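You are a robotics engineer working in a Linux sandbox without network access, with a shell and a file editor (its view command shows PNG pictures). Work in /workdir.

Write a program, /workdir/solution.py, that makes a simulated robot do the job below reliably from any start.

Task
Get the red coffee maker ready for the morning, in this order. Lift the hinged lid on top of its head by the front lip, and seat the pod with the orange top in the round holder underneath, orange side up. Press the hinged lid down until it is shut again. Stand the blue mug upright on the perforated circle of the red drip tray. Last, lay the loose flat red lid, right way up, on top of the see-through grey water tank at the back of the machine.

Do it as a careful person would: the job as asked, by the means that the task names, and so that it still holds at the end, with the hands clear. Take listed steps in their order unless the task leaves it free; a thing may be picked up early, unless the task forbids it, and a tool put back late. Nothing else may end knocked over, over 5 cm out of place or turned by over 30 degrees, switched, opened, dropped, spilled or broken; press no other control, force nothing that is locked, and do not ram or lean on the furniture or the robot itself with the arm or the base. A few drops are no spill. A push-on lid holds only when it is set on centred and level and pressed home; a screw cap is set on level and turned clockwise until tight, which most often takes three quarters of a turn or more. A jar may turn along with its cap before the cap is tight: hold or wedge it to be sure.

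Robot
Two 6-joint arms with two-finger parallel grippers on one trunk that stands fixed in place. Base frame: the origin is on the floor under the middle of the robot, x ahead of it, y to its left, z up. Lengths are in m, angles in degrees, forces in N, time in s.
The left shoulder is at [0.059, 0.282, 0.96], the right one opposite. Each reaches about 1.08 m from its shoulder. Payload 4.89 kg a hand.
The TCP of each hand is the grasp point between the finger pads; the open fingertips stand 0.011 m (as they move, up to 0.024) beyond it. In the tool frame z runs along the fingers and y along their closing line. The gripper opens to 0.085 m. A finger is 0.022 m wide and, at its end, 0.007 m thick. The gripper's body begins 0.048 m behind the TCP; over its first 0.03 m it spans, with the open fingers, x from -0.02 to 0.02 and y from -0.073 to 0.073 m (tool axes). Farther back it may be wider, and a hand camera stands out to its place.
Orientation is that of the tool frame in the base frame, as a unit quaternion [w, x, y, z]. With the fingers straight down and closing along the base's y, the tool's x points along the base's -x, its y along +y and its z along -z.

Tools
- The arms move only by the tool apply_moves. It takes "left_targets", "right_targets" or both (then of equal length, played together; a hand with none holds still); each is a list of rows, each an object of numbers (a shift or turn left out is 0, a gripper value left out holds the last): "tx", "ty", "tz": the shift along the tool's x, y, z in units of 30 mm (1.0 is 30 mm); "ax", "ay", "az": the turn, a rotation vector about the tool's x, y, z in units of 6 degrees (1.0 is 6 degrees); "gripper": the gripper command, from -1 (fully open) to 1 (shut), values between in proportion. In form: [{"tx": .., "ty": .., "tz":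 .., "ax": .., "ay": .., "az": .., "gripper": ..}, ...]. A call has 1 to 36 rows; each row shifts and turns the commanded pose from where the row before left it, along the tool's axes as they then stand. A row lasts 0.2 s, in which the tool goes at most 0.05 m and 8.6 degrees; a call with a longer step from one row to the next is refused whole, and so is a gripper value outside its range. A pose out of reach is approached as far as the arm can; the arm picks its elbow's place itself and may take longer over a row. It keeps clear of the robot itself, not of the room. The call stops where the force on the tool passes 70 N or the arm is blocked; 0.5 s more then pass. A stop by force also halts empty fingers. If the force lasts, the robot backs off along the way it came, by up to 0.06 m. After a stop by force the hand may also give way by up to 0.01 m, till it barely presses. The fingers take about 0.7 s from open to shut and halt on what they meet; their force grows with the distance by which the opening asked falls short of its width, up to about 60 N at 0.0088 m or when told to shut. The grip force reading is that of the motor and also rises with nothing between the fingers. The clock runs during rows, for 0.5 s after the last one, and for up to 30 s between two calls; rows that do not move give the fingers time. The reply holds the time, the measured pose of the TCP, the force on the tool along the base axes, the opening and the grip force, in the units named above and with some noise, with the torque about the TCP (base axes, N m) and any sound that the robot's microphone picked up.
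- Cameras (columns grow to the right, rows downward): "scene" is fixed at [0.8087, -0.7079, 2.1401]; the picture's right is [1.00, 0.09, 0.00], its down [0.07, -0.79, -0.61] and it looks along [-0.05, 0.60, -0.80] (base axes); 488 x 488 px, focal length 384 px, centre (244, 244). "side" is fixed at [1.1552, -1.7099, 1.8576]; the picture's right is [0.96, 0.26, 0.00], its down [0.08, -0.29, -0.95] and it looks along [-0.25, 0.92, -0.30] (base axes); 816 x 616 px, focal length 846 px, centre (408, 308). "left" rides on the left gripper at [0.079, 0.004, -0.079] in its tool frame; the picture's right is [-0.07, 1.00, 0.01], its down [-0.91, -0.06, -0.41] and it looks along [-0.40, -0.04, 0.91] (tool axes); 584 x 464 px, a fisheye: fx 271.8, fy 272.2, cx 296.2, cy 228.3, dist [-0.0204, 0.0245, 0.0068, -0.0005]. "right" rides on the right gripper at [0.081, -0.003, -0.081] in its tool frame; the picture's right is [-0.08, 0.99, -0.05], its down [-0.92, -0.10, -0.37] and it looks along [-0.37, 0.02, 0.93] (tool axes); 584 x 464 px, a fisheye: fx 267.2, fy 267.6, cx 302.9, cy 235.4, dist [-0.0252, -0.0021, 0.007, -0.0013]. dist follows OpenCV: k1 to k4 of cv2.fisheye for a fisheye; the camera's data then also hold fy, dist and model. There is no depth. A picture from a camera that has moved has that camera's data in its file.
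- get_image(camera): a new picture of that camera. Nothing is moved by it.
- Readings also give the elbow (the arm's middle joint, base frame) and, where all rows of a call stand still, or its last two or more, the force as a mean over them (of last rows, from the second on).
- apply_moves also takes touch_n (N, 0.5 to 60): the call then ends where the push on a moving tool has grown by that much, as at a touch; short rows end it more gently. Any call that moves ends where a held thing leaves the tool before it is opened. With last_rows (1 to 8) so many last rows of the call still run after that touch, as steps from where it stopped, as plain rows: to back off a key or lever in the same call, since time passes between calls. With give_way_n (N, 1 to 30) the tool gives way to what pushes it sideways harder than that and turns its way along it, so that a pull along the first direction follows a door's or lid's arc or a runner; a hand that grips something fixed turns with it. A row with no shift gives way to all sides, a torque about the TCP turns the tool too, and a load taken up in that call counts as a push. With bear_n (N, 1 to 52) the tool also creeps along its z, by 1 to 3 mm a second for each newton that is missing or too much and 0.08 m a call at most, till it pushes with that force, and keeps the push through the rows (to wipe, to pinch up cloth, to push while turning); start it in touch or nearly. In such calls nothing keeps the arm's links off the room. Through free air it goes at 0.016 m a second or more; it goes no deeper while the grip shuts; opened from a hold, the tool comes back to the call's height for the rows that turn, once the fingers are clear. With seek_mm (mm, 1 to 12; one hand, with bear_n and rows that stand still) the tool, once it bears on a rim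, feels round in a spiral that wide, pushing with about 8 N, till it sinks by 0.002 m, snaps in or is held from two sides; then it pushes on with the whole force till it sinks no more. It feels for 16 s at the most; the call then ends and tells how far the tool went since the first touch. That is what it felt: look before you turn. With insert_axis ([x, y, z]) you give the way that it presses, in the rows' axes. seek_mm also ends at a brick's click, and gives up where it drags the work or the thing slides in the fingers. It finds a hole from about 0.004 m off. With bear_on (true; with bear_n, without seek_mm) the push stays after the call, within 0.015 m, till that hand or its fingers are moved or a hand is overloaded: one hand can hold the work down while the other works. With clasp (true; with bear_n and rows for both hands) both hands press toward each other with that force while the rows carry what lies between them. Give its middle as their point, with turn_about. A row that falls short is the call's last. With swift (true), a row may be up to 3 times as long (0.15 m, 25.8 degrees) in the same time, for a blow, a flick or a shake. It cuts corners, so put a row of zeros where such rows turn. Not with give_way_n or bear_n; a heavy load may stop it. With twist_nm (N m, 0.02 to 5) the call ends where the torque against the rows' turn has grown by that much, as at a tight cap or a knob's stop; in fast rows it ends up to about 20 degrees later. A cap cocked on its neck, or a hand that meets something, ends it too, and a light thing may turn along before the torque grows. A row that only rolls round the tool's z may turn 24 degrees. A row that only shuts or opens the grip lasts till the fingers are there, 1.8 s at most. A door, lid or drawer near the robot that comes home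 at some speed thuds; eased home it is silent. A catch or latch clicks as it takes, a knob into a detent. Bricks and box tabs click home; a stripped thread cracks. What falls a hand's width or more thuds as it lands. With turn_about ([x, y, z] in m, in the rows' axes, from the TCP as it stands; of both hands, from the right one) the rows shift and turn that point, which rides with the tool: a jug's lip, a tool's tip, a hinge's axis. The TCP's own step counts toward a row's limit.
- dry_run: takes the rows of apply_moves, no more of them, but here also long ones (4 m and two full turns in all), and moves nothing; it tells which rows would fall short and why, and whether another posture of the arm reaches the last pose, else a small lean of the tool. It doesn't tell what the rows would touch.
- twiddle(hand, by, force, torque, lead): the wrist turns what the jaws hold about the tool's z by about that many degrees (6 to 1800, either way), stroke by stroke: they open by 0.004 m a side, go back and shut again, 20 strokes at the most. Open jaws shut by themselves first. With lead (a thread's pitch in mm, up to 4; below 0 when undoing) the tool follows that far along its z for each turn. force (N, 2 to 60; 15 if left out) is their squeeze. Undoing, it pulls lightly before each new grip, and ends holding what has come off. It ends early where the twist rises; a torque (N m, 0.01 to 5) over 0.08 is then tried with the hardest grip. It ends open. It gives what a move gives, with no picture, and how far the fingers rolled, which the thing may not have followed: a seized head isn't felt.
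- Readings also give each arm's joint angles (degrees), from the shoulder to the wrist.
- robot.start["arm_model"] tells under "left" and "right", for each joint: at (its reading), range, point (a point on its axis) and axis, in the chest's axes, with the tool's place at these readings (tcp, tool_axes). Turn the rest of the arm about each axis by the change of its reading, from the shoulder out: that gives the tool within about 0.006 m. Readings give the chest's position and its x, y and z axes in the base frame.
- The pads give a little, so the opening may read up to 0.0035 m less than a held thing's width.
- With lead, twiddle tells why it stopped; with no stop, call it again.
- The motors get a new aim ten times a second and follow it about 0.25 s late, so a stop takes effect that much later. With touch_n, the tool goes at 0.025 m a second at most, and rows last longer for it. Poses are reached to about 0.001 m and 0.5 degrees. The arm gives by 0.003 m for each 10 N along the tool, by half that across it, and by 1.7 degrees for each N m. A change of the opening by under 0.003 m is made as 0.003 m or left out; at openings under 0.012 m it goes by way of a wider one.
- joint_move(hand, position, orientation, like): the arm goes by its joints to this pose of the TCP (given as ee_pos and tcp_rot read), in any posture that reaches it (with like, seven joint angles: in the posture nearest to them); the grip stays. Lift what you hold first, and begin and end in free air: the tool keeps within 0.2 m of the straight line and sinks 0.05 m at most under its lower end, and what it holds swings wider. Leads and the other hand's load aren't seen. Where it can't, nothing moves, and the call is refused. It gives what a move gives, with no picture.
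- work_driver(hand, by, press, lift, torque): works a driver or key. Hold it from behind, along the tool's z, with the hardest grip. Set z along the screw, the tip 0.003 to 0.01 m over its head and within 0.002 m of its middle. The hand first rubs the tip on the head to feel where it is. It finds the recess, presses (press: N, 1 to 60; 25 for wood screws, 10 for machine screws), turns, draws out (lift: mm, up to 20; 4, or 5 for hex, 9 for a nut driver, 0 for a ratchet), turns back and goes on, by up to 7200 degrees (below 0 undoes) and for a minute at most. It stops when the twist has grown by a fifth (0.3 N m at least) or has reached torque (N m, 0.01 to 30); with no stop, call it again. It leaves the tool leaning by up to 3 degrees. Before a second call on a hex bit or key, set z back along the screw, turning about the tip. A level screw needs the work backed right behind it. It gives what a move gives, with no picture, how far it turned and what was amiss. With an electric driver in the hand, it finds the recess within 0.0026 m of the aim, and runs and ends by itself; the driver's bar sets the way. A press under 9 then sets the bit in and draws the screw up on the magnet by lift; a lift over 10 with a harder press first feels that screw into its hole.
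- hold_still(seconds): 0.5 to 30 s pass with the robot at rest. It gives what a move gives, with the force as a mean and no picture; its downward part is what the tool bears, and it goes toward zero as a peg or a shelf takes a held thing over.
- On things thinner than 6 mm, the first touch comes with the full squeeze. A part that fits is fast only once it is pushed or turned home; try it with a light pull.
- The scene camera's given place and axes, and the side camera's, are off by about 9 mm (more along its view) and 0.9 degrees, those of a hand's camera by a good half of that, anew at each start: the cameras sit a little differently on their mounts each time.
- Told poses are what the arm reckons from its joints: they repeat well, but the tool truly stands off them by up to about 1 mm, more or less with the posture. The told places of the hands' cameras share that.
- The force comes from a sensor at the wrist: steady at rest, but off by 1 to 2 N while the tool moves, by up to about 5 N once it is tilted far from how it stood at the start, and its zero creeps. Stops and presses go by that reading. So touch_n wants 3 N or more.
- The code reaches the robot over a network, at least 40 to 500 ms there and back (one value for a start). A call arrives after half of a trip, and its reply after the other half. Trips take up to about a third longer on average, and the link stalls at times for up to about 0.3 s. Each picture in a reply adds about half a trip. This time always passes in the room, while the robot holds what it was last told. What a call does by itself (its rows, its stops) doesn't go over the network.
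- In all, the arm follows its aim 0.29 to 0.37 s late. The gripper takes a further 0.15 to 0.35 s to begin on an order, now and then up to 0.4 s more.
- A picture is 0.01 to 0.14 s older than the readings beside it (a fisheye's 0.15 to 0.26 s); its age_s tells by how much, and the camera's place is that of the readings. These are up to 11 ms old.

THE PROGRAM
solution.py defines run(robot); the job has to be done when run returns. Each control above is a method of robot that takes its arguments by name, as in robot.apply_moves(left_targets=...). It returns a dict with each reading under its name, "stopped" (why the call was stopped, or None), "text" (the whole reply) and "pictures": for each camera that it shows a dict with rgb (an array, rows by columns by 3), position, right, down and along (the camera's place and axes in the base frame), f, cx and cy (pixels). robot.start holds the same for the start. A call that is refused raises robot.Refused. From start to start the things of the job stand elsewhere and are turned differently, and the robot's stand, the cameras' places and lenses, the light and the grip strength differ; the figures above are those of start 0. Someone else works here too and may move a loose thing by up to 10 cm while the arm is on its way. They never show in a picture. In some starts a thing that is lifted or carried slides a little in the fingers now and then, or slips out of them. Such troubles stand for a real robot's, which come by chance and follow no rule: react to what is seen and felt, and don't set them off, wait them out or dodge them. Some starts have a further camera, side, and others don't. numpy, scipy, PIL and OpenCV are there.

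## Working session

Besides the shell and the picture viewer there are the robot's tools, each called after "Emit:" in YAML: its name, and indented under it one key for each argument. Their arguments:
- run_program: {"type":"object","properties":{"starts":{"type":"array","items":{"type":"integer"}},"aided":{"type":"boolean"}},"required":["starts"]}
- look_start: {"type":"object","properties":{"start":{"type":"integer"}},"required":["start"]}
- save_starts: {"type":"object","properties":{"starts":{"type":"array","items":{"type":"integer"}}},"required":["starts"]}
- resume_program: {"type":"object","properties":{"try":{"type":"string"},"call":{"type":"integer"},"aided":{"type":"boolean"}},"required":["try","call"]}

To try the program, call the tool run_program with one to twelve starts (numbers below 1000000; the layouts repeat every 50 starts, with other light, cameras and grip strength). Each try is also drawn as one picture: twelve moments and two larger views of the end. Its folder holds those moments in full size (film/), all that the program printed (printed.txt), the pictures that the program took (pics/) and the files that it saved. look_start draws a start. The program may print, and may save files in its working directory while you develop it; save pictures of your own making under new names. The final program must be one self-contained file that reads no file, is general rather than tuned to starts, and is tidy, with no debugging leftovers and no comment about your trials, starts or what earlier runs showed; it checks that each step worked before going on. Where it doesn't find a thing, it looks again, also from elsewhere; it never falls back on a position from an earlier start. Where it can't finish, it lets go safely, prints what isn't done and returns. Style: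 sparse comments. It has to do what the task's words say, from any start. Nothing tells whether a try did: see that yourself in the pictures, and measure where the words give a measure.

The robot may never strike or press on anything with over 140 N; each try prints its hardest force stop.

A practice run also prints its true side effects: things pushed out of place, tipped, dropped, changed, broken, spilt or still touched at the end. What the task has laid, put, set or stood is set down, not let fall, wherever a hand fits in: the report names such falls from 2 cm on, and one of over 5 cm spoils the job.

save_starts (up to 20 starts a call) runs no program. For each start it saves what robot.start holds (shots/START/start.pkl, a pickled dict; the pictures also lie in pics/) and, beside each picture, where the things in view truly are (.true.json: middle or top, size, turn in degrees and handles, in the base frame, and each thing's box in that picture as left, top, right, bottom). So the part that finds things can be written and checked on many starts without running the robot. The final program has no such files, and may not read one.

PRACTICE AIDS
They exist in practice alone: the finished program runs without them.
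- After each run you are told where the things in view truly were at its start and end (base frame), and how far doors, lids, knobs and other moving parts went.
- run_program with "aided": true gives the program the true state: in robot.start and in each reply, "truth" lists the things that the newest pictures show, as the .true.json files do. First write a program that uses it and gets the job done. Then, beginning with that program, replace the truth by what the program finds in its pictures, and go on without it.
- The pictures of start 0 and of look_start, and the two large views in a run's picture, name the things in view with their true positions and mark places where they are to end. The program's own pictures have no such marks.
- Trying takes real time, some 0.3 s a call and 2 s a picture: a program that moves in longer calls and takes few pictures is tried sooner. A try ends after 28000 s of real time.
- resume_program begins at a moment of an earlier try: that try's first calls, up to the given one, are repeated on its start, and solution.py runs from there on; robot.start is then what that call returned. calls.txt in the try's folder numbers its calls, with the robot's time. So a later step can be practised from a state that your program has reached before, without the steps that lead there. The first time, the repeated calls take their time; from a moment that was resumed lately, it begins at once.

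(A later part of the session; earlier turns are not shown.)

```bash
cd /workdir/dev; cat parts/50_find.py parts/60_job.py
```

```text
# ---------------------------------------------------------------- finding things in pictures

def blobs(mask, least):
    """The pixels (column, row) of each patch, largest first."""
    count, labels, stats, _ = cv2.connectedComponentsWithStats(mask.astype(np.uint8))
    order = [i for i in 1 + np.argsort(-stats[1:, 4]) if stats[i, 4] >= least]
    return [np.argwhere(labels == i)[:, ::-1] for i in order[:25]]


def agreement(view, parts, colour, hidden):
    """Pixels of the parts that have the colour, less those that don't."""
    shown = view.paint(parts) > hidden
    return float((2 * view.mask(colour)[shown] - 1).sum())


def guess_machine(view):
    """The machine as one view shows it; its distance rests on its usual size."""
    red = cv2.morphologyEx(view.mask("red"), cv2.MORPH_OPEN, np.ones((3, 3), np.uint8))
    red = cv2.morphologyEx(red, cv2.MORPH_CLOSE, np.ones((9, 9), np.uint8))
    eye, best = view.camera()[:3, 3], (0.0, None)
    for pixels in blobs(red, 900)[:3]:
        target = np.zeros_like(red, bool)
        target[pixels[:, 1], pixels[:, 0]] = True
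        ray = view.rays(pixels.mean(0))
        for yaw in range(-180, 180, 12):
            middle = eye + ray * 0.25 * view.focal[0] / np.sqrt(len(pixels))
            for _ in range(3):
                machine = Machine([*(middle - 0.17 * UP), yaw, 0.98, 0.0])
                drawn = view.paint(machine.parts()[:5] + Tray(machine).parts())
                m = cv2.moments(drawn, True)
                if not m["m00"]:
                    break
                off = (ray - view.rays([m["m10"] / m["m00"], m["m01"] / m["m00"]])) * np.linalg.norm(middle - eye)
                middle = eye + (middle + off - eye) * np.sqrt(m["m00"] / len(pixels))
            score = (target & (drawn > 0)).sum() / (target | (drawn > 0)).sum()
            if score > best[0] and 0.55 < machine.counter < 1.3:
                best = score, machine
    return best[1] if best[0] > 0.6 else None


def pixel_area(view, point):
    return (np.linalg.norm(view.told[:3, 3] - point) / view.focal[0]) ** 2


def descend(misfit, steps, evaluations):
    """The change, of about the size of these steps, that makes the misfit least."""
    simplex = np.vstack([np.zeros(len(steps)), np.diag(steps)])
    return minimize(misfit, simplex[0], method="Nelder-Mead", options={"initial_simplex": simplex, "maxfev": evaluations}).x


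def place_machine(machine, views, sight=None):
    """Moves a rough guess to where it covers most red and least else, first along the sight it came from."""
    hidden = [view.hidden() for view in views]
    areas = [pixel_area(view, machine.at((0, 0, 0.15))) for view in views]

    def misfit(values):
        m = Machine([*values, machine.angle])
        parts = m.bulk() + Tray(m).parts()
        return 0.3 * (m.scale - 0.98) ** 2 - sum(a * agreement(v, parts, "red", h) for v, h, a in zip(views, hidden, areas))

    best = machine.values[:5]
    if sight is not None:
        eye = sight.camera()[:3, 3]
        best = min((np.array([*(eye + (best[:3] - eye) * far), machine.yaw, k])
                    for far in np.arange(0.74, 1.2, 0.02) for k in (0.91, 0.98, 1.05)), key=misfit)
    for size in (1.0, -0.4):
        best = best + descend(lambda change: misfit(best + change), size * np.array([0.03, 0.03, 0.03, 8, 0.04]), 80)
    return Machine([*best, machine.angle])


def aim_camera(view, machine):
    """Turns a fixed camera's mount until its picture agrees with the measured machine."""
    parts, hidden = machine.bulk() + Tray(machine).parts(), view.hidden()

    def misfit(angles):
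        view.mount[3:5] = angles
        return -agreement(view, parts, "red", hidden)

    view.mount[3:5] = descend(misfit, [1.0, 1.0], 40)


def find_lid_angle(machine, views):
    """The machine with its hinged lid as the views show it."""
    options = [Machine([*machine.values[:5], angle]) for angle in range(0, 85, 4)]
    hidden = [view.hidden(machine.parts()[:3] + Tray(machine).parts()) for view in views]
    return max(options, key=lambda m: sum(agreement(v, m.parts()[3:], "red", h) for v, h in zip(views, hidden)))


def fit_machine(machine, tray, views, spread, reaches, cameras=(), cover=()):
    def shape(values):
        return Machine(values).parts()

    def behind_tank(view):
        tank = cv2.erode(view.paint([machine.at(Machine.TANK * (1.08, 1.05, -0.24) + Machine.TANK_TOP * (1, 1, 0))]), None)
        return np.maximum(view.hidden(tray.parts() + list(cover)), cv2.dilate(tank, None, iterations=3))

    fit = Fit([(view, "red", shape, behind_tank(view)) for view in views], machine.values, spread, reaches, cameras)
    return Machine(fit.values), fit


def fit_tray(machine, tray, views, search=False):
    def shape(values):
        return Tray(machine, values).parts()

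    terms = [(view, "red", shape, view.hidden(machine.parts() + machine.tank())) for view in views]
    values = tray.values
    if search:
        def misfit(change):
            parts = shape(tray.values + np.concatenate([change, np.zeros(3)]))
            return -sum(agreement(view, parts, "red", hidden) for view, _, _, hidden in terms)

        values = values + np.concatenate([descend(misfit, [0.025, 0.025, 15.0], 70), np.zeros(3)])
    fit = Fit(terms, values, [0.01, 0.01, 6.0] + [0.004 if search else 0.0003] * 3, (10, 7, 5, 3, 3))
    return Tray(machine, fit.values), fit


def fit_standing(thing, T, views, cover, reaches, resize=True):
    """Refines a thing's place and turn. The height may give a little in the fit, but is then kept."""
    def state(v):
        return pose(T[:3, 3] + v[:3], turn(UP, v[3]) @ T[:3, :3]), v[4:]

    spread = [0.02, 0.02, 0.0005, 15.0, *thing.size_spread * (1.0 if resize else 0.02)]
    fit = Fit(thing.terms(views, state, cover), [0, 0, 0, 0, *thing.size], spread, reaches)
    fit.T, fit.size = state(fit.values)
    fit.T[2, 3] = T[2, 3]
    return fit


def fit_pose(thing, T, views, cover, about, play, reaches=(25, 18, 12, 8, 5, 4, 3)):
    """Refines a thing's whole pose; play is how far it may shift and turn in the frame about."""
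    def state(v):
        return about @ pose(v[:3], cv2.Rodrigues(np.radians(v[3:]))[0]) @ inverse(about) @ T, thing.size

    fit = Fit(thing.terms(views, state, cover), np.zeros(6), play, reaches)
    fit.T = state(fit.values)[0]
    return fit


def find_thing(thing, view, machine, tray):
    """The best fit of the thing, standing on the counter, to a patch of its colour."""
    cover = machine.parts() + machine.tank() + tray.parts() if thing.colour == "red" else []
    mask = cv2.morphologyEx(view.mask(thing.colour), cv2.MORPH_CLOSE, np.ones((3, 3), np.uint8))
    eye, fits = view.camera()[:3, 3], []
    for pixels in blobs(mask * (view.hidden(cover) < 0.5), 25):
        points = view.on_plane(pixels, machine.counter + thing.seen_at)[:, :2]
        middle, sides, angle = cv2.minAreaRect((points * 1000).astype(np.float32))
        place = np.array([*np.array(middle) / 1000, machine.counter])
        ratio = np.sort(sides)[::-1] / 1000 / thing.extent
        if not machine.on_counter(place) or ratio.min() < 0.4 or ratio.max() > 1.9:
            continue
        reach = np.clip(0.3 * thing.extent[1] * view.focal[0] / np.linalg.norm(place - eye), 4, 30)
        T = pose(place, turn(UP, angle + 90 * (sides[1] > sides[0])))
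        fit = fit_standing(thing, T, [view], cover, np.geomspace(reach, 2.5, 7), resize=view.tcp is not None)
        if fit.share > thing.least_share and fit.count > 12:
            fits.append(fit)
    return max(fits, key=lambda fit: fit.share * np.sqrt(fit.count), default=None)


def hints(thing, view, machine, tray):
    """Places on the counter where the view shows some of the thing's colour."""
    cover = machine.parts() + machine.tank() + tray.parts() if thing.colour == "red" else []
    mask = view.mask(thing.colour) * (cv2.dilate(view.hidden(cover), None, iterations=4) < 0.5)
    patches = [view.on_plane(pixels, machine.counter + thing.seen_at) for pixels in blobs(mask, 14)]
    return [p.mean(0) for p in patches if machine.on_counter(p.mean(0)) and np.ptp(p, axis=0).max() < 1.8 * thing.extent[0]]


def turn_to_handle(mug, T, views):
    """The mug's pose turned about its axis to where the views show the handle."""
    hidden = [view.hidden(placed(T, mug.parts(mug.size))) for view in views]
    bow = mug.handle()
    handle = [np.vstack([a + block((-4, -6, -4), (4, 6, 4)) / 1000, b + block((-4, -6, -4), (4, 6, 4)) / 1000])
              for a, b in zip(bow, bow[1:])]
    weights = [pixel_area(view, T[:3, 3]) for view in views]
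    return max((T @ pose(R=turn(UP, yaw)) for yaw in range(0, 360, 3)),
               key=lambda U: sum(w * agreement(v, placed(U, handle), "blue", h) for v, h, w in zip(views, hidden, weights)))


# ---------------------------------------------------------------- the job

def shortfall(value, wanted):
    """0 at or above the wanted value, rising to 1 at zero."""
    return np.clip(1 - value / wanted, 0, None) ** 2


def backed(T, distance):
    return T @ pose((0, 0, -distance))


class Job:
    def __init__(self, robot):
        self.robot = robot
        self.reply = dict(robot.start)
        self.mounts = {name: np.zeros(6) for name in robot.start["pictures"]}
        self.arms = {side: Arm(side, self) for side in SIDES}
        self.machine = self.tray = self.main = None
        self.things = []
        self.caution = 0.0

    def call(self, control, **arguments):
        try:
            reply = getattr(self.robot, control)(**arguments)
        except self.robot.Refused as refusal:
            raise Trouble(f"{control} was refused: {refusal}") from refusal
        self.reply.update(reply)
        return reply

    def space(self, without=None, lid=True):
        space = Space()
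        chest = pose(self.reply["chest position"])
        space.add(chest, (-0.2, -0.6, -1.0), (0.2, 0.6, -0.14))
        space.add(chest, (-0.2, -0.1, -1.0), (0.1, 0.1, 0.75))
        space.extra = self.caution
        if self.machine is not None:
            self.machine.add_to(space, lid)
            self.tray.add_to(space)
        for thing in self.things:
            if thing is not without and thing.T is not None:
                thing.add_to(space)
        return space

    def park(self, arm):
        if np.abs(arm.joints[1:5] - REST[1:5]).max() > 3:
            options = np.array([(swing, *REST[1:]) for swing in (-10, -25, 5, -40)])
            clear = arm.clearance(options, self.space(), alone=True)
            arm.travel(options[np.argmax(np.minimum(clear, 0.06))], self.space())

    def nearest_arms(self, point):
        return sorted(self.arms.values(), key=lambda arm: np.linalg.norm(arm.kin.base - point))

    # ------------------------------------------------------------ looking

    def picture(self, name):
        picture = self.call("get_image", camera=name)["pictures"][name]
        balls = []
        for arm in self.arms.values():
            centres, radii = arm.kin.balls(arm.joints, hand_balls(arm.gap))
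            balls += list(np.column_stack([centres[0], radii + 0.005])[:ARM_BALLS + 3 if arm.side == name else None])
        arm = self.arms.get(name)
        return View(name, picture, self.mounts[name], arm and arm.tcp, arm and arm.gap, balls)

    def viewpoint(self, arm, target, azimuth, elevation, distance, margin=0.035, unlike=()):
        """(cost, joint angles) for the reachable view of the target that is nearest to the wanted one."""
        wanted = level(azimuth) * np.cos(np.radians(elevation)) + UP * np.sin(np.radians(elevation))
        rolls = np.array([pose(R=turn(UP, roll) @ turn((1, 0, 0), -11)) for roll in range(0, 360, 30)]) @ inverse(arm.eye)
        poses, costs = [], []
        for a in azimuth + np.array([0, -15, 15, -32, 32, -55, 55]):
            for e in np.clip(elevation + np.array([0, -12, 12, -26]), 0, 85):
                R = tool_axes(a + 180, 90 - e)
                for factor in (1.0, 0.85, 1.25, 1.6):
                    poses.append(pose(target - R[:, 2] * distance * factor, R) @ rolls)
                    costs += [np.linalg.norm(R[:, 2] + wanted) * 3 + abs(np.log(factor)) * 4] * len(rolls)
        poses = np.vstack(poses)
        clear, q = arm.rate(poses, self.space(), hand_balls(FULL_GAP))
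        costs = costs + np.abs(q - arm.joints).max(1) / 150 + shortfall(arm.kin.slack(q), 12)
        for view in unlike:
            costs += np.clip(poses[:, :3, 0] @ view.tcp[:3, 0], 0, 1) * 1.2
        costs[clear < margin] = np.inf
        return costs.min(), q[np.argmin(costs)]

    def look(self, arm, target, azimuth, elevation, distance, **options):
        """A picture of the target from about that direction, or None if the arm can't get there."""
        cost, q = self.viewpoint(arm, target, azimuth, elevation, distance, **options)
        if not np.isfinite(cost):
            return None
        self.park(arm.other)
        arm.travel(q, self.space(), gap=FULL_GAP)
        return self.picture(arm.side)

    def look_from_base(self, target, elevation, distance, swing=0.0, arms=None, **options):
        for arm in arms or self.nearest_arms(target):
            view = self.look(arm, target, heading(arm.kin.base - target) + swing, elevation, distance, **options)
            if view is not None:
                return view
        return None

    def first_sight(self):
        for _ in range(2):
            for name in ("scene", "side", *SIDES):
                if name in self.mounts:
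                    view = self.picture(name)
                    machine = guess_machine(view)
                    if machine is not None:
                        return machine, view
            for arm in self.arms.values():
                self.park(arm)
        raise Trouble("no camera shows the coffee maker")

    def survey(self):
        """Measures the machine and the tray, and with them how the cameras truly sit."""
        rough = [self.picture(side) for side in SIDES]
        for view in rough:
            view.mount[:] = mount_from_fingers(view)
        expected = {name: mount.copy() for name, mount in self.mounts.items()}
        machine, first = self.first_sight()
        machine, views, middle = place_machine(machine, rough + [first], first), [], (0.02, -0.02, 0.17)
        self.main = arm = self.nearest_arms(machine.at(middle))[0]
        for swing, elevation in ((-10, 30), (45, 35), (-20, 10), (5, 58), (55, 15)):
            self.machine, self.tray = machine, Tray(machine)
            self.caution = (0.06, 0.035, 0.02)[min(len(views), 2)]
            view = self.look_from_base(machine.at(middle), elevation, 0.32 + 3 * self.caution, swing, [arm], unlike=views[-2:])
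            views += [view] if view else []
            if len(views) <= 2:
                machine = place_machine(machine, views + rough + [first] * (len(views) < 2))
            if len(views) == 2:
                machine = find_lid_angle(machine, views)
        if len(views) < 2:
            raise Trouble("no hand can get a view of the coffee maker")
        machine = find_lid_angle(place_machine(machine, views), views)
        aim_camera(first, machine)
        views, tray = views + rough + [first], Tray(machine)
        for reaches in ((16, 12, 9, 7, 5), (8, 5, 4, 3, 2.5, 2.5)):
            machine, fit = fit_machine(machine, tray, views, [0.03, 0.03, 0.03, 8.0, 0.04, 5.0], reaches, expected)
            tray, _ = fit_tray(machine, Tray(machine), views, search=True)
        self.machine, self.tray = machine, tray
        self.note("survey", fit)
        if fit.share < 0.35:
            raise Trouble("the pictures don't fit the coffee maker's shape")
        self.caution = 0.0
        self.things = self.pod, self.mug, self.tank_lid = [kind(machine.scale) for kind in (Pod, Mug, TankLid)]
        for thing in self.things:
            fits = [fit for view in views if (fit := find_thing(thing, view, machine, tray))]
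            if fits:
                thing.T = max(fits, key=lambda fit: fit.count).T

    def recheck_machine(self, views, cover=(), lid_moved=False):
        """It stands loose, so its place is measured anew."""
        if lid_moved:
            self.machine = find_lid_angle(self.machine, views)
        for reaches, spread in (((7, 5, 3, 2.5), 0.001), ((35, 25, 18, 12, 8, 5, 3, 2.5), 0.02)):
            spreads = [spread, spread, 1e-5, 400 * spread, 1e-5, 4.0]
            machine, fit = fit_machine(self.machine, self.tray, views, spreads, reaches, cover=cover)
            if fit.share > 0.45:
                self.machine = machine
                self.note("recheck", fit)
                return
        self.note("recheck failed", fit)

    def check_lid(self):
        """The hinged lid's angle."""
        target = self.machine.at((0, -0.04, 0.28))
        view = self.look(self.main, target, self.machine.yaw - 155, 12, 0.3)
        self.recheck_machine([self.picture("scene"), view or self.picture(self.main.side)], lid_moved=True)
        return self.machine.angle

    def likely_places(self, thing):
        for name in ("scene", *SIDES):
            view = self.picture(name)
            fit = find_thing(thing, view, self.machine, self.tray)
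            if fit:
                yield fit.T[:3, 3]
            if name == "scene" and thing.T is not None:
                yield thing.T[:3, 3]
            yield from hints(thing, view, self.machine, self.tray)[:2]
        for v in (-0.35, -0.65, -0.95, -0.1, 0.2):
            yield apply(self.machine.along_counter, np.array([-0.12, v, 0]) * self.machine.scale)

    def locate(self, thing):
        """Finds the thing on the counter and measures it from close by."""
        for tries, place in enumerate(self.likely_places(thing)):
            swing = (0, 35, -35)[tries % 3]
            for _ in range(2):
                target = np.array([*place[:2], self.machine.counter + thing.seen_at])
                view = self.look_from_base(target, 48, 0.29, swing)
                fit = view and find_thing(thing, view, self.machine, self.tray)
                if not fit:
                    break
                thing.T, moved, place = fit.T, np.linalg.norm((fit.T[:3, 3] - place)[:2]), fit.T[:3, 3]
                if moved < 0.08:
                    break
            if fit:
                if thing is self.mug:
                    views = [view] + [self.look_from_base(target, elevation, 0.28, swing + 35, [self.arms[view.name]]) or view
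                                      for elevation in (25, 78)]
                    fit = fit_standing(thing, fit.T, views, [], (9, 6, 4, 3, 2.5))
                    thing.size = fit.size
                    thing.T = turn_to_handle(thing, fit.T, views + [self.picture("scene")])
                self.note("located", fit, thing)
                return
        thing.T = None
        raise Trouble(f"the {thing.name} is nowhere to be seen")

    # ------------------------------------------------------------ the hinged lid

    def plan_sweep(self, point, contact, gap, rolls, angles, pitches):
        """Tool poses that keep a point of the fingers on a point of the lid while it turns.

        The tool comes in from the front left and is pitched about the hinge's direction;
        pitches holds (first, last, cost) options. contact gives the finger point from the tool's axes.
        """
        m, arm, best = self.machine, self.main, (np.inf, None)
        space, hand = self.space(lid=False), hand_balls(gap, tips=False)
        lid = Space()
        lid.add(np.eye(4), (-0.049, -0.124, 0.297), (0.049, 0.0, 0.345), 0.025, m.scale)
        frames = [m.lid_frame(angle) for angle in angles]
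        for azimuth in range(20, 101, 10):
            for roll in rolls:
                R = tool_axes(azimuth, 90, roll)
                for first, last, cost in pitches:
                    poses = [pose(apply(F, point * m.scale), m.T[:3, :3] @ turn((-1, 0, 0), pitch) @ R) @ pose(-contact(R))
                             for F, pitch in zip(frames, np.linspace(first, last, len(angles)))]
                    clear, q = arm.rate([backed(poses[0], 0.05), *poses, backed(poses[-1], 0.05)], space, hand)
                    if clear.min() < 0.004 or np.abs(np.diff(q, axis=0)).max() > 45:
                        continue
                    off_lid = min((lid.distance(apply(inverse(F) @ T, hand[:5, :3])) - hand[:5, 3]).min()
                                  for F, T in zip(frames, poses))
                    cost += abs(azimuth - 70) / 30 + 2 * shortfall(arm.kin.slack(q).min(), 12)
                    cost += 2 * shortfall(min(off_lid, clear.min()), 0.02)
                    if off_lid > 0.004 and cost < best[0]:
                        best = cost, poses, (azimuth, roll, first, last, off_lid, clear.min())
        if best[1] is None:
            raise Trouble("the hinged lid is out of reach")
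        self.note("sweep", best[2])
        return best[1]

    def reach_in(self, target, gap):
        """Brings the fingers to the lid; tells whether they got there."""
        arm = self.main
        self.park(arm.other)
        arm.travel(backed(target, 0.05), self.space(), gap=gap)
        arm.follow([target], 0.025, touch_n=4)
        self.note("in", arm.force, apart(arm.tcp, target))
        return apart(arm.tcp, target)[0] < 0.004

    def lift_lip(self):
        """Pinches the lip and pulls it straight up out of its catch, so as not to tip the machine, then leads it on loosely."""
        def round_bar(R):
            return np.array([0, 0, tip_reach(fork) - (0.0115 - 0.011 * abs(R[1, 0])) / R[1, 2]])

        arm, angle, fork = self.main, self.machine.angle * (self.machine.angle > 3), 0.02
        pitches = [(angle + first, last, (80 - last) / 25 + abs(first - 36) / 10) for first in (36, 43) for last in (80, 70, 62)]
        poses = self.plan_sweep(Machine.BAR, round_bar, fork, (-90, 90), np.linspace(angle, 43, 9), pitches)
        if self.reach_in(poses[0], fork):
            if not angle:
                arm.grip(0)
                self.note("pinched", arm.gap, arm.force)
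                arm.follow([shifted(arm.tcp, UP * 0.011)], 0.008, give_way_n=6)
                self.note("pulled", arm.gap, arm.force, self.machine.T[:3, :3].T @ (arm.tcp[:3, 3] - poses[0][:3, 3]))
                arm.grip(fork)
            self.note("swept", arm.follow(poses[1:], 0.025, touch_n=9), arm.force)

    def raise_lid(self):
        """Pushes the half open lid on from below its lip."""
        def on_tips(R):
            return np.array([0.009 * R[1, 0] / max(abs(R[1, 0]), 0.2), -0.002 * np.sign(R[2, 1]), tip_reach(0)])

        pitches = [(pitch, pitch, abs(pitch - 10) / 20) for pitch in (10, 0, -10)]
        poses = self.plan_sweep(Machine.OVERHANG, on_tips, 0, (-90, 90), np.linspace(self.machine.angle - 4, 76, 9), pitches)
        if self.reach_in(poses[0], 0):
            self.main.follow(poses[1:], 0.025, touch_n=8)

    def open_lid(self):
        for _ in range(5):
            if self.machine.angle < 25:
                self.lift_lip()
            else:
                self.raise_lid()
            self.main.follow([backed(self.main.tcp, 0.05)], 0.06)
            if self.check_lid() > 69:
                return
        raise Trouble("the hinged lid does not open")

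    def shut_lid(self):
        """Leads the lid down with the side of the shut fingers and presses it home."""
        def on_side(R):
            return np.array([-np.sign(R[2, 0]) * (0.011 + Machine.BAR_RADIUS * self.machine.scale), 0, tip_reach(0) - 0.015])

        arm, angle = self.main, self.machine.angle
        for press in (8, 16, 30, 50):
            top = angle + 7
            pitches = [(max(top + lead, 5), 5, (20 - lead) / 25) for lead in (15, 0, -15, -30, -42)]
            poses = self.plan_sweep(Machine.BAR, on_side, 0, (0, 180), np.linspace(top, 5, 14), pitches)
            if self.reach_in(poses[0], 0) and not arm.follow(poses[1:], 0.025, touch_n=max(press, 10)):
                home = self.machine.at(Machine.BAR) - apply(self.machine.lid_frame(5), Machine.BAR * self.machine.scale)
                stopped = arm.follow([shifted(poses[-1], home), shifted(poses[-1], home - UP * (0.002 + 0.00025 * press))],
                                     0.01, touch_n=press)
                self.note("pressed", stopped, arm.force, arm.tcp[2, 3] - poses[-1][2, 3] - home[2])
            arm.follow([shifted(arm.tcp, UP * 0.012), backed(shifted(arm.tcp, UP * 0.015), 0.05)], 0.06)
            angle = self.check_lid()
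            if angle < 1.5:
                return
        raise Trouble("the hinged lid does not stay shut")
```

```bash
cd /workdir/dev; cat parts/70_carry.py x_dbg.py; cat build.sh mkexp.py b1.py t_plan.py show.py
```

```text
    # ------------------------------------------------------------ carrying

    def carry_path(self, plan, thing, held, start, end):
        """Tool poses that take the held thing from start to end, low over the counter for as long as may be."""
        arm, space, balls = plan.arm, self.space(without=thing), thing.balls()
        hand = np.vstack([hand_balls(plan.grasp.width), np.column_stack([apply(held, balls[:, :3]), balls[:, 3]])])

        def coordinates(T):
            return np.concatenate([T[:3, 3] * 100, np.degrees(rotvec(T[:3, :3] @ end[:3, :3].T))])

        def tool_poses(line):
            T = np.tile(np.eye(4), (len(line), 1, 1))
            T[:, :3, 3] = line[:, :3] / 100
            T[:, :3, :3] = Rotation.from_rotvec(line[:, 3:], degrees=True).as_matrix() @ end[:3, :3]
            return T @ inverse(held)

        def clearance(line):
            return arm.rate(tool_poses(line), space, hand)[0]

        first, last = coordinates(start), coordinates(end)
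        if clearance(np.array([first, last])).min() < -0.004:
            return None
        stops = [first, last]
        if end[2, 3] - start[2, 3] > 0.1:
            outward = unit((arm.kin.base - end[:3, 3]) * (1, 1, 0))
            for distance in (11, 16, 22):
                high = last + np.concatenate([outward * distance, np.zeros(3)])
                low = np.concatenate([high[:2], first[2:3], high[3:]])
                if clearance(line_between(low, high)).min() > 0.028:
                    stops = [first, low, high, last]
                    break
        lower = np.min(stops, 0) - (15, 15, 0, 0, 0, 25)
        upper = np.max(stops, 0) + (15, 15, 18, 0, 0, 25)
        corners = [first]
        for a, b in zip(stops, stops[1:]):
            path = find_path(clearance, a, b, lower, upper, 0.025)
            if path is None:
                return None
            corners += path[1:]
        return list(tool_poses(np.vstack([line_between(a, b)[1:] for a, b in zip(corners, corners[1:])])))

    def plans(self, thing, source, goals, rise):
        """The ways to take the thing and set it down at one of the goals, best first."""
        space, grasps, goals, plans = self.space(without=thing), thing.grasps(), np.array(goals), []

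        def rate(arm, poses, width, height):
            stages = np.stack([poses, poses @ pose((0, 0, -HOVER)), pose(UP * height) @ poses], 1)
            usable = np.flatnonzero((arm.kin.slack(arm.kin.solve(stages)) > 4).reshape(-1, 3).all(1))
            hand = np.vstack([hand_balls(width, tips=False), hand_balls(width + WIDER, tips=False)[5:]])
            clear, q = arm.rate(stages[usable], space, hand)
            clear, q = clear.reshape(-1, 3).min(1), q.reshape(-1, 3, 6)
            cost = 5 * shortfall(clear, 0.02) + 5 * shortfall(arm.kin.slack(q).min(1), 18)
            good = (clear > 0.002) & (np.ptp(q, axis=1).max(1) < 50)
            return usable[good], cost[good], q[good, 0]

        for arm in self.arms.values():
            for width in sorted({grasp.width for grasp in grasps}):
                alike = [grasp for grasp in grasps if grasp.width == width]
                tools = np.array([grasp.T for grasp in alike])
                picks, pick_cost, pick_q = rate(arm, source @ tools, width, LIFT)
                for end, cost, q in zip(*rate(arm, (goals[None] @ tools[picks, None]).reshape(-1, 4, 4), width, rise)):
                    i, goal = divmod(end, len(goals))
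                    grasp, swing = alike[picks[i]], np.abs(q - pick_q[i]).max()
                    if swing < 170:
                        plans.append(Plan(grasp.cost + pick_cost[i] + cost + swing / 90, arm, grasp, goals[goal]))
        return sorted(plans, key=lambda plan: plan.cost)

    def plan_transfer(self, thing, source, goals, rise):
        plans = self.plans(thing, source, goals, rise)
        for plan in plans[:3] + plans[3::max(len(plans) // 12, 1)][:6]:
            if self.carry_path(plan, thing, inverse(plan.grasp.T), shifted(source, UP * LIFT), shifted(plan.goal, UP * rise)):
                return plan
        return None

    def plan_stopover(self, thing, goals, rise, limit):
        """The way to a free spot on the counter from which the thing gets to its goal at under that cost."""
        m, space, spots = self.machine, self.space(without=thing), []
        for u in (-0.2, -0.12, -0.04):
            for v in (-0.3, -0.4, -0.5):
                place = apply(m.along_counter, np.array([u, v, 0]) * m.scale)
                around = place + np.vstack([CIRCLE * r * (thing.extent[0] / 2 + 0.01) for r in (0.3, 0.65, 1.0)])
                if space.distance(around + UP * 0.025).min() > 0.024:
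                    spots += [pose(place, turn(UP, yaw)) for yaw in thing.stopover_yaws]
        ranked = []
        for spot in spots:
            onward = [plan for plan in self.plans(thing, spot, goals, rise)[:1] if plan.cost < limit]
            alike = [spot @ pose(R=turn(UP, yaw)) for yaw in thing.symmetry]
            there = onward and self.plans(thing, thing.T, alike, LIFT)[:1]
            if there:
                ranked.append((2 * onward[0].cost + there[0].cost, alike))
        for _, alike in sorted(ranked, key=lambda entry: entry[0])[:8]:
            plan = self.plan_transfer(thing, thing.T, alike, LIFT)
            if plan and self.plan_transfer(thing, plan.goal, goals, rise):
                return plan
        return None

    def pick(self, plan, thing, height):
        """Takes and lifts the thing; gives its pose in the tool frame."""
        arm, grasp = plan.arm, plan.grasp
        self.park(arm.other)
        arm.travel(backed(thing.T @ grasp.T, HOVER), self.space(), gap=grasp.width + WIDER)
        hover, view = arm.tcp, self.picture(arm.side)
        fit = fit_standing(thing, thing.T, [view], self.cover_for(thing), (22, 15, 10, 6, 4, 3), resize=False)
        self.note("hover", fit, apart(fit.T, thing.T))
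        if fit.share < 0.7 * thing.least_share or apart(fit.T, thing.T)[0] > 0.012:
            raise Trouble(f"the {thing.name} is no longer where it was")
        thing.T = fit.T if thing is self.tank_lid else pose(fit.T[:3, 3], thing.T[:3, :3])
        self.note("pick", thing)
        stopped = arm.follow([backed(thing.T @ grasp.T, 0.045), thing.T @ grasp.T], 0.025, touch_n=4)
        self.note("down", stopped, arm.force, apart(arm.tcp, thing.T @ grasp.T))
        if apart(arm.tcp, thing.T @ grasp.T)[0] > 0.005:
            arm.follow([hover], 0.08)
            raise Trouble(f"the fingers met something on the way to the {thing.name}")
        held = inverse(arm.tcp) @ thing.T
        arm.grip(grasp.width - thing.squeeze)
        self.note("gripped", arm.gap, arm.read("gripper_force"), arm.force)
        arm.follow([shifted(arm.tcp, UP * height)], 0.06)
        return self.check_hold(plan, thing, held)[0]

    def cover_for(self, thing):
        """What can't be told from the thing by its colour."""
        return self.machine.parts() + self.machine.bulk() + self.tray.parts() if thing.colour == "red" else []

    def check_hold(self, plan, thing, held):
        """The thing's pose in the tool frame as a new picture shows it, and that picture."""
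        arm = plan.arm
        view, pinch = self.picture(arm.side), arm.tcp @ pose((0, 0, tip_reach(plan.grasp.width) - 0.01))
        fit = fit_pose(thing, arm.tcp @ held, [view], self.cover_for(thing), pinch, thing.play)
        self.note("hold", fit, fit.values, arm.gap, arm.read("gripper_force"), arm.force, (thing, fit.T))
        if fit.share < 0.6 * thing.least_share or arm.gap < 0.001:
            self.release(plan)
            raise Trouble(f"the {thing.name} is not in the hand")
        thing.T = fit.T
        return inverse(arm.tcp) @ fit.T, view

    def lower(self, arm, thing, goal, held, rise):
        """Lowers the thing until it bears."""
        arm.follow([shifted(goal, UP * rise) @ inverse(held)], 0.06)
        stopped = arm.follow([shifted(goal, UP * (thing.drop + 0.005)) @ inverse(held)], 0.02, touch_n=4)
        if not stopped:
            stopped = arm.follow([shifted(goal, UP * (thing.drop - 0.004)) @ inverse(held)], 0.005, touch_n=3)
        thing.T = arm.tcp @ held
        self.note("lowered", stopped, arm.force, thing.T[:3, 3] - goal[:3, 3], thing)

    def release(self, plan):
        plan.arm.grip(plan.grasp.width + 0.7 * WIDER)
        plan.arm.follow([backed(plan.arm.tcp, HOVER)], 0.06)

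    def transfer(self, thing, goal_now):
        """Takes the thing to goal_now(view), or to a stopover if no good grasp leads there.

        Gives the arm if it was the goal.
        """
        goal = goal_now(None)
        goals = [goal @ pose(R=turn(UP, yaw)) for yaw in thing.yaws]
        direct = self.plan_transfer(thing, thing.T, goals, thing.rise)
        plan = direct
        if direct is None or direct.cost > 5.5:
            plan = self.plan_stopover(thing, goals, thing.rise, direct.cost - 2 if direct else np.inf) or direct
        if plan is None:
            raise Trouble(f"no grasp takes the {thing.name} to its place")
        self.note("plan", thing.name, plan.cost, plan.arm.side, plan is not direct, 180 - lean_of(plan.grasp.T), plan.grasp.width)
        arm, source, rise = plan.arm, thing.T, thing.rise if plan is direct else LIFT
        held = self.pick(plan, thing, LIFT)
        path = self.carry_path(plan, thing, held, thing.T, shifted(plan.goal, UP * rise))
        if path is None:
            self.lower(arm, thing, source, held, LIFT)
            self.release(plan)
            raise Trouble(f"there is no free way for the {thing.name}")
        self.note("carried", arm.follow(path, 0.15, 30))
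        held, view = self.check_hold(plan, thing, held)
        self.lower(arm, thing, goal_now(view) @ inverse(goal) @ plan.goal if plan is direct else plan.goal, held, rise)
        self.release(plan)
        return arm if plan is direct else None

    def pod_goal(self, view):
        if view is not None:
            self.recheck_machine([view], placed(self.pod.T, self.pod.parts(None)))
        return pose(self.machine.at(Machine.HOLDER), self.machine.T[:3, :3])

    def mug_goal(self, view):
        return pose(self.tray.circle(), self.machine.T[:3, :3])

    def tank_goal(self, view):
        return pose(self.machine.at(Machine.TANK_TOP - UP * TankLid.SKIRT), self.machine.T[:3, :3])

    def inspect(self, thing, goal, arm):
        """The thing's pose at its goal, seen from three sides; None if it isn't there."""
        target, views = goal[:3, 3] + UP * thing.seen_at, [self.picture(arm.side)]
        for swing, elevation in thing.sights:
            views.append(self.look_from_base(target, elevation, 0.24, swing, [arm]))
        T = pose(goal[:3, 3], turn(UP, heading(thing.T[:, 0])))
        fit = fit_pose(thing, T, list(filter(None, views)), self.cover_for(thing), pose(target), (0.01, 0.01, 0.005, 6, 6, 6))
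        self.note("inspect", fit, (fit.T[:3, 3] - goal[:3, 3]) * 1000, (thing, fit.T))
        return fit.T if fit.share > 0.6 * thing.least_share else None

    def bring(self, thing, goal_now):
        for _ in range(6):
            try:
                self.locate(thing)
                arm = self.transfer(thing, goal_now)
                if arm and self.inspect(thing, goal_now(None), arm) is not None:
                    return
            except Trouble as trouble:
                self.note("TROUBLE", str(trouble))
        raise Trouble(f"the {thing.name} is not in its place")

    def work(self):
        self.survey()
        self.open_lid()
        self.bring(self.pod, self.pod_goal)
        self.shut_lid()
        self.bring(self.mug, self.mug_goal)
        self.bring(self.tank_lid, self.tank_goal)
        for arm in self.arms.values():
            self.park(arm)

import pickle, time, traceback
np.set_printoptions(precision=4,suppress=True,linewidth=200)
NAMES={'pod':'mild coffee pod','mug':'mug','tank lid':'water tank lid'}
class DJob(Job):
    def __init__(self,robot):
        self.truth={}; self.shots=[]; self.ncall=0; self.logf=open('log.txt','w'); self.take(robot.start); self.events=[]
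        super().__init__(robot)
    def take(self,r):
        t=r.get('truth') or []
        if isinstance(t,dict): t=t.get('things',[])
        seen=set()
        for x in t:
            if x['name'] in seen: continue
            if x['name']=='mug' and 'mug' in self.truth and np.abs(np.sort(x['size'])-np.sort(self.mugsize)).max()>0.0015 and x['tilt']==0 and np.linalg.norm(np.array(x['centre'])-self.truth['mug']['centre'])>0.1: continue
            if x['name']=='mug' and 'mug' not in self.truth: self.mugsize=x['size']
            seen.add(x['name']); self.truth[x['name']]=x
    def call(self,control,**kw):
        self.ncall+=1
        r=super().call(control,**kw); self.take(r)
        for l in r['text'].split('\n'):
            if any(w in l for w in ('sound','click','thud','heard')): self.note('SOUND',l)
        if r.get('stopped') and 'as much as was asked' not in r['stopped']: self.note('STOP',r['stopped'])
        return r
    def picture(self,name):
        v=super().picture(name); v.index=len(self.shots)
        self.shots.append(dict(name=name,picture=self.reply['pictures'][name],tcp=v.tcp,gap=v.gap,arms=v.arms,truth=dict(self.truth),call=self.ncall,
            machine=None if self.machine is None else self.machine.values,tray=None if self.tray is None else self.tray.values,things=[(t.T,t.size) for t in self.things]))
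        return v
    def err(self,th,T):
        t=self.truth.get(NAMES[th.name])
        if t is None or T is None: return f'{th.name} at {np.round(T[:3,3],3)} lean {lean_of(T):.0f} {th.size}' if T is not None else ''
        c=apply(T,(0.02*th.k if th.name=='mug' else 0,0,th.height/2)); dy=wrap(heading(T[:,0])-t['yaw'])
        return f"{th.name} err {np.round((c-t['centre'])*1000,1)} yaw {0 if th.name=='pod' else wrap(2*dy)/2 if th.name!='mug' else dy:.1f} lean {lean_of(T):.1f}/{t['tilt']}"+(f" size {np.round((th.size*(2,1)-t['size'][1:])*1000,1)}" if th.name=='mug' else '')
    def note(self,what,*a):
        out=[]
        for x in a:
            if isinstance(x,Fit): out.append(f'fit {x.share:.2f}/{x.count}')
            elif isinstance(x,Thing): out.append(self.err(x,x.T))
            elif isinstance(x,tuple) and len(x) and isinstance(x[0],Thing): out.append(self.err(*x))
            elif isinstance(x,str): out.append('TOUCH' if 'as much as was asked' in x else x[:160])
            elif x is None or isinstance(x,(bool,np.bool_)): out.append(str(x))
            else: out.append(' '.join(str(np.round(np.array(x,float),4)).split()))
        if what in ('survey','recheck','recheck failed'):
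            m=self.machine; L=self.truth.get('coffee maker lid')
            out.append(f'angle {m.angle:.1f}')
            if L: out.append(f"/{L['now']} err {np.round((m.at(m.HINGE)-L['pivot'])*1000,1)} yaw {wrap(m.yaw-heading(-np.array(L['axis']))):.1f}")
            elif what!='survey': out.append(f'moved {np.round((m.values-self.m0)[[0,1,3]]*(1000,1000,1),1)}')
            if what=='survey':
                self.m0=m.values
                if L: out.append(f"z0 {(m.counter-self.truth['mug']['foot_top_z'][0])*1000:.1f} circle {np.round((self.tray.circle()-self.truth['drip tray']['top'])*1000,1)}")
                else: out.append(str(m.values))
        print(f"[{self.ncall} p{len(self.shots)-1} {self.reply['t']:.0f}s]",what,*out,file=self.logf,flush=True)

def run(robot):
    job=DJob(robot)
    try:
        job.work()
    except Exception:
        print(traceback.format_exc()[-90:]); print(traceback.format_exc()[-700:],file=job.logf,flush=True)
    pickle.dump(dict(shots=job.shots,mounts=job.mounts),open('shots.pkl','wb'))
#!/bin/bash
# usage: build.sh file...   (concatenates into solution.py)
cd /workdir/dev; cat "$@" > /workdir/solution.py; python3 -m py_compile /workdir/solution.py
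# usage: mkexp.py run shot_index body.py  -> solution.py that restores the job state of that shot and runs body(job)
import sys,pickle,glob,numpy as np
run,i,body=sys.argv[1],int(sys.argv[2]),sys.argv[3]
D=pickle.load(open(f'/workdir/runs/{run}/shots.pkl','rb')); s=D['shots'][i]
st=pickle.load(open(f"/workdir/shots/{int(run.split('start')[1])%50}/start.pkl",'rb'))
src=''.join(open(f).read() for f in sorted(glob.glob('parts/*.py')))+open('x_dbg.py').read().split('def run(robot)')[0]
from lib import *
eyes={}
for x in D['shots']:
    if x['tcp'] is not None: eyes[x['name']]=(inverse(x['tcp'])@told_pose(x['picture'])).tolist()
src+=open(body).read()+f'''
def run(robot):
    robot.start.setdefault('arm_model',{st['arm_model']!r})
    r=robot.apply_moves(left_targets=[{{}}]); robot.start.update({{k:v for k,v in r.items() if k!='pictures'}})
    robot.start['pictures']={{n:dict(position=[0,0,0],right=[1,0,0],down=[0,1,0],along=[0,0,1]) for n in ('left','right','scene')}}
    job=DJob(robot)
    for n,e in {eyes!r}.items(): job.arms[n].eye=np.array(e)
    for n,v in { {k:v.tolist() for k,v in D['mounts'].items()} !r}.items(): job.mounts[n][:]=v
    job.machine=Machine({s['machine'].tolist()}); job.tray=Tray(job.machine,{s['tray'].tolist()}); job.m0=job.machine.values
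    job.main=job.nearest_arms(job.machine.at((0.02,-0.02,0.17)))[0]
    job.things=job.pod,job.mug,job.tank_lid=[kind(job.machine.scale) for kind in (Pod,Mug,TankLid)]
    for t,(T,size) in zip(job.things,{[(None if T is None else T.tolist(),z.tolist()) for T,z in s['things']]}): t.T=None if T is None else np.array(T); t.size=np.array(size)
    try: body(job)
    except Exception: print(traceback.format_exc()[-500:])
    pickle.dump(dict(shots=job.shots,mounts=job.mounts),open('shots.pkl','wb'))
'''
open('/workdir/solution.py','w').write(src)
def body(job):
    arm,m=job.main,job.machine; fork=0.03; k=m.scale
    job.park(arm.other)
    R0=tool_axes(70,90,-90); R=m.T[:3,:3]@turn((-1,0,0),20)@R0
    lift=Machine.BAR_RADIUS*k+0.003-fork/2
    P=pose(m.at(Machine.BAR),R)@pose(-np.array([0,lift*np.sign(R0[2,1]),tip_reach(fork)-0.012]))
    arm.travel(backed(P,0.05),job.space(),gap=fork)
    job.note('in',arm.follow([P],0.025,touch_n=4),arm.force); f0=arm.force
    job.picture('left')
    for i in range(1,17):
        arm.follow([shifted(P,UP*0.001*i)],0.01)
        job.note('up',i,m.T[:3,:3].T@(arm.force-f0),(arm.tcp[2,3]-P[2,3])*1000)
    job.picture('left'); job.note(str(job.truth['coffee maker lid']))
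    arm.follow([P],0.02); arm.follow([backed(P,0.05)],0.05)
from lib import *
import time,sys
from multiprocessing import Pool
cv2.setNumThreads(1)
class R_: pass
class Done(Exception): pass
def make(s):
    r=R_(); r.start=pickle.load(open(f'/workdir/shots/{s}/start.pkl','rb')); t=truth(s); R,o,k=frame(t)
    import json
    t['mug']=[x for f in sorted(glob.glob(f'/workdir/shots/{s}/pics/*scene.true.json')) for x in json.load(open(f))['things'] if x['name']=='mug'][0]
    job=Job(r); job.notes=[]; job.note=lambda *a: job.notes.append(a)
    m=job.machine=Machine([*o,heading(R[:,0]),k,0]); job.main=job.nearest_arms(m.at((0.02,-0.02,0.17)))[0]
    tr=Tray(m); tr=Tray(m,[*tr.values[:2],t['drip tray']['yaw'],*tr.size]); v=tr.values.copy(); v[:2]+=(t['drip tray']['top']-tr.circle())[:2]; job.tray=Tray(m,v)
    job.things=job.pod,job.mug,job.tank_lid=[kind(k) for kind in (Pod,Mug,TankLid)]
    for th,n in zip(job.things,('mild coffee pod','mug','water tank lid')):
        x=t[n]; th.T=pose((*x['centre'][:2],o[2]),turn(UP,x['yaw']))
        if n=='mug': th.size=np.array([x['size'][1]/2,x['size'][2]]); th.T=th.T@pose((-(x['size'][0]-x['size'][1])/2,0,0))
    for side in SIDES: job.reply[side+'_joint angles']=np.insert(REST,2,0)
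    return job
def one(s):
    job=make(s); out=[f'{s}:']; m=job.machine
    def stop(*a): raise Done
    job.reach_in=stop
    for a,f in ((0,job.lift_lip),(41,job.raise_lid),(75.5,job.shut_lid)):
        if 'l' not in what: break
        job.machine=Machine([*m.values[:5],a])
        try: f()
        except Done: n=job.notes[-1][1]; out.append(f'{n[0]}/{n[2]:.0f}')
        except Trouble: out.append('NONE')
    for c,th,a,goal,rise in (('p',job.pod,75.5,job.pod_goal,0.055),('m',job.mug,0,job.mug_goal,0.01),('t',job.tank_lid,0,job.tank_goal,0.02)):
        if c in what:
            job.machine=Machine([*m.values[:5],a]); t0=time.time()
            goals=[goal(None)@pose(R=turn(UP,y)) for y in th.yaws]
            p=job.plan_transfer(th,th.T,goals,rise); via=''
            if p is None or p.cost>LIM[c]:
                so=job.plan_stopover(th,goals,rise,p.cost-2 if p else 99); via=f'({p.cost:.1f})' if p else ''
                if so: p=job.plan_transfer(th,so.goal,goals,rise); via+='via '
            if p:
                T=shifted(p.goal,UP*rise)@p.grasp.T; cl,q=p.arm.rate([T],job.space(without=th),hand_balls(p.grasp.width,False))
                out.append(f"| {via}{p.arm.side[0]} {p.cost:.1f} t{180-lean_of(p.grasp.T):.0f} w{p.grasp.width*1000:.0f} c{cl[0]*1000:.0f}"+(f" {time.time()-t0:.0f}s" if time.time()-t0>4 else ''))
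            else: out.append('| NONE')
        th.T=None
    return ' '.join(out)
LIM=dict(p=5.5,m=5.5,t=5.5)
if __name__=='__main__':
    what=sys.argv[1]
    with Pool(2) as p: print('\n'.join(p.map(one,list(map(int,sys.argv[2:])) or range(50))))
import sys
from lib import *
def load(run):
    return pickle.load(open(f'/workdir/runs/{run}/shots.pkl','rb'))
def view_of(D,i):
    s=D['shots'][i]; return View(s['name'],s['picture'],D['mounts'].get(s['name'],np.zeros(6)),s['tcp'],s['gap'],s['arms'])
if __name__=='__main__':
    D=load(sys.argv[1]); ims=[]
    for i in map(int,sys.argv[2:]):
        im=D['shots'][i]['picture']['rgb'][:,:,::-1].copy()
        im=cv2.resize(im,(584,464)); ims.append(vis.label(im,f"{i} {D['shots'][i]['name']}"))
    vis.grid(ims,min(3,len(ims)) if len(ims)!=4 else 2)
```

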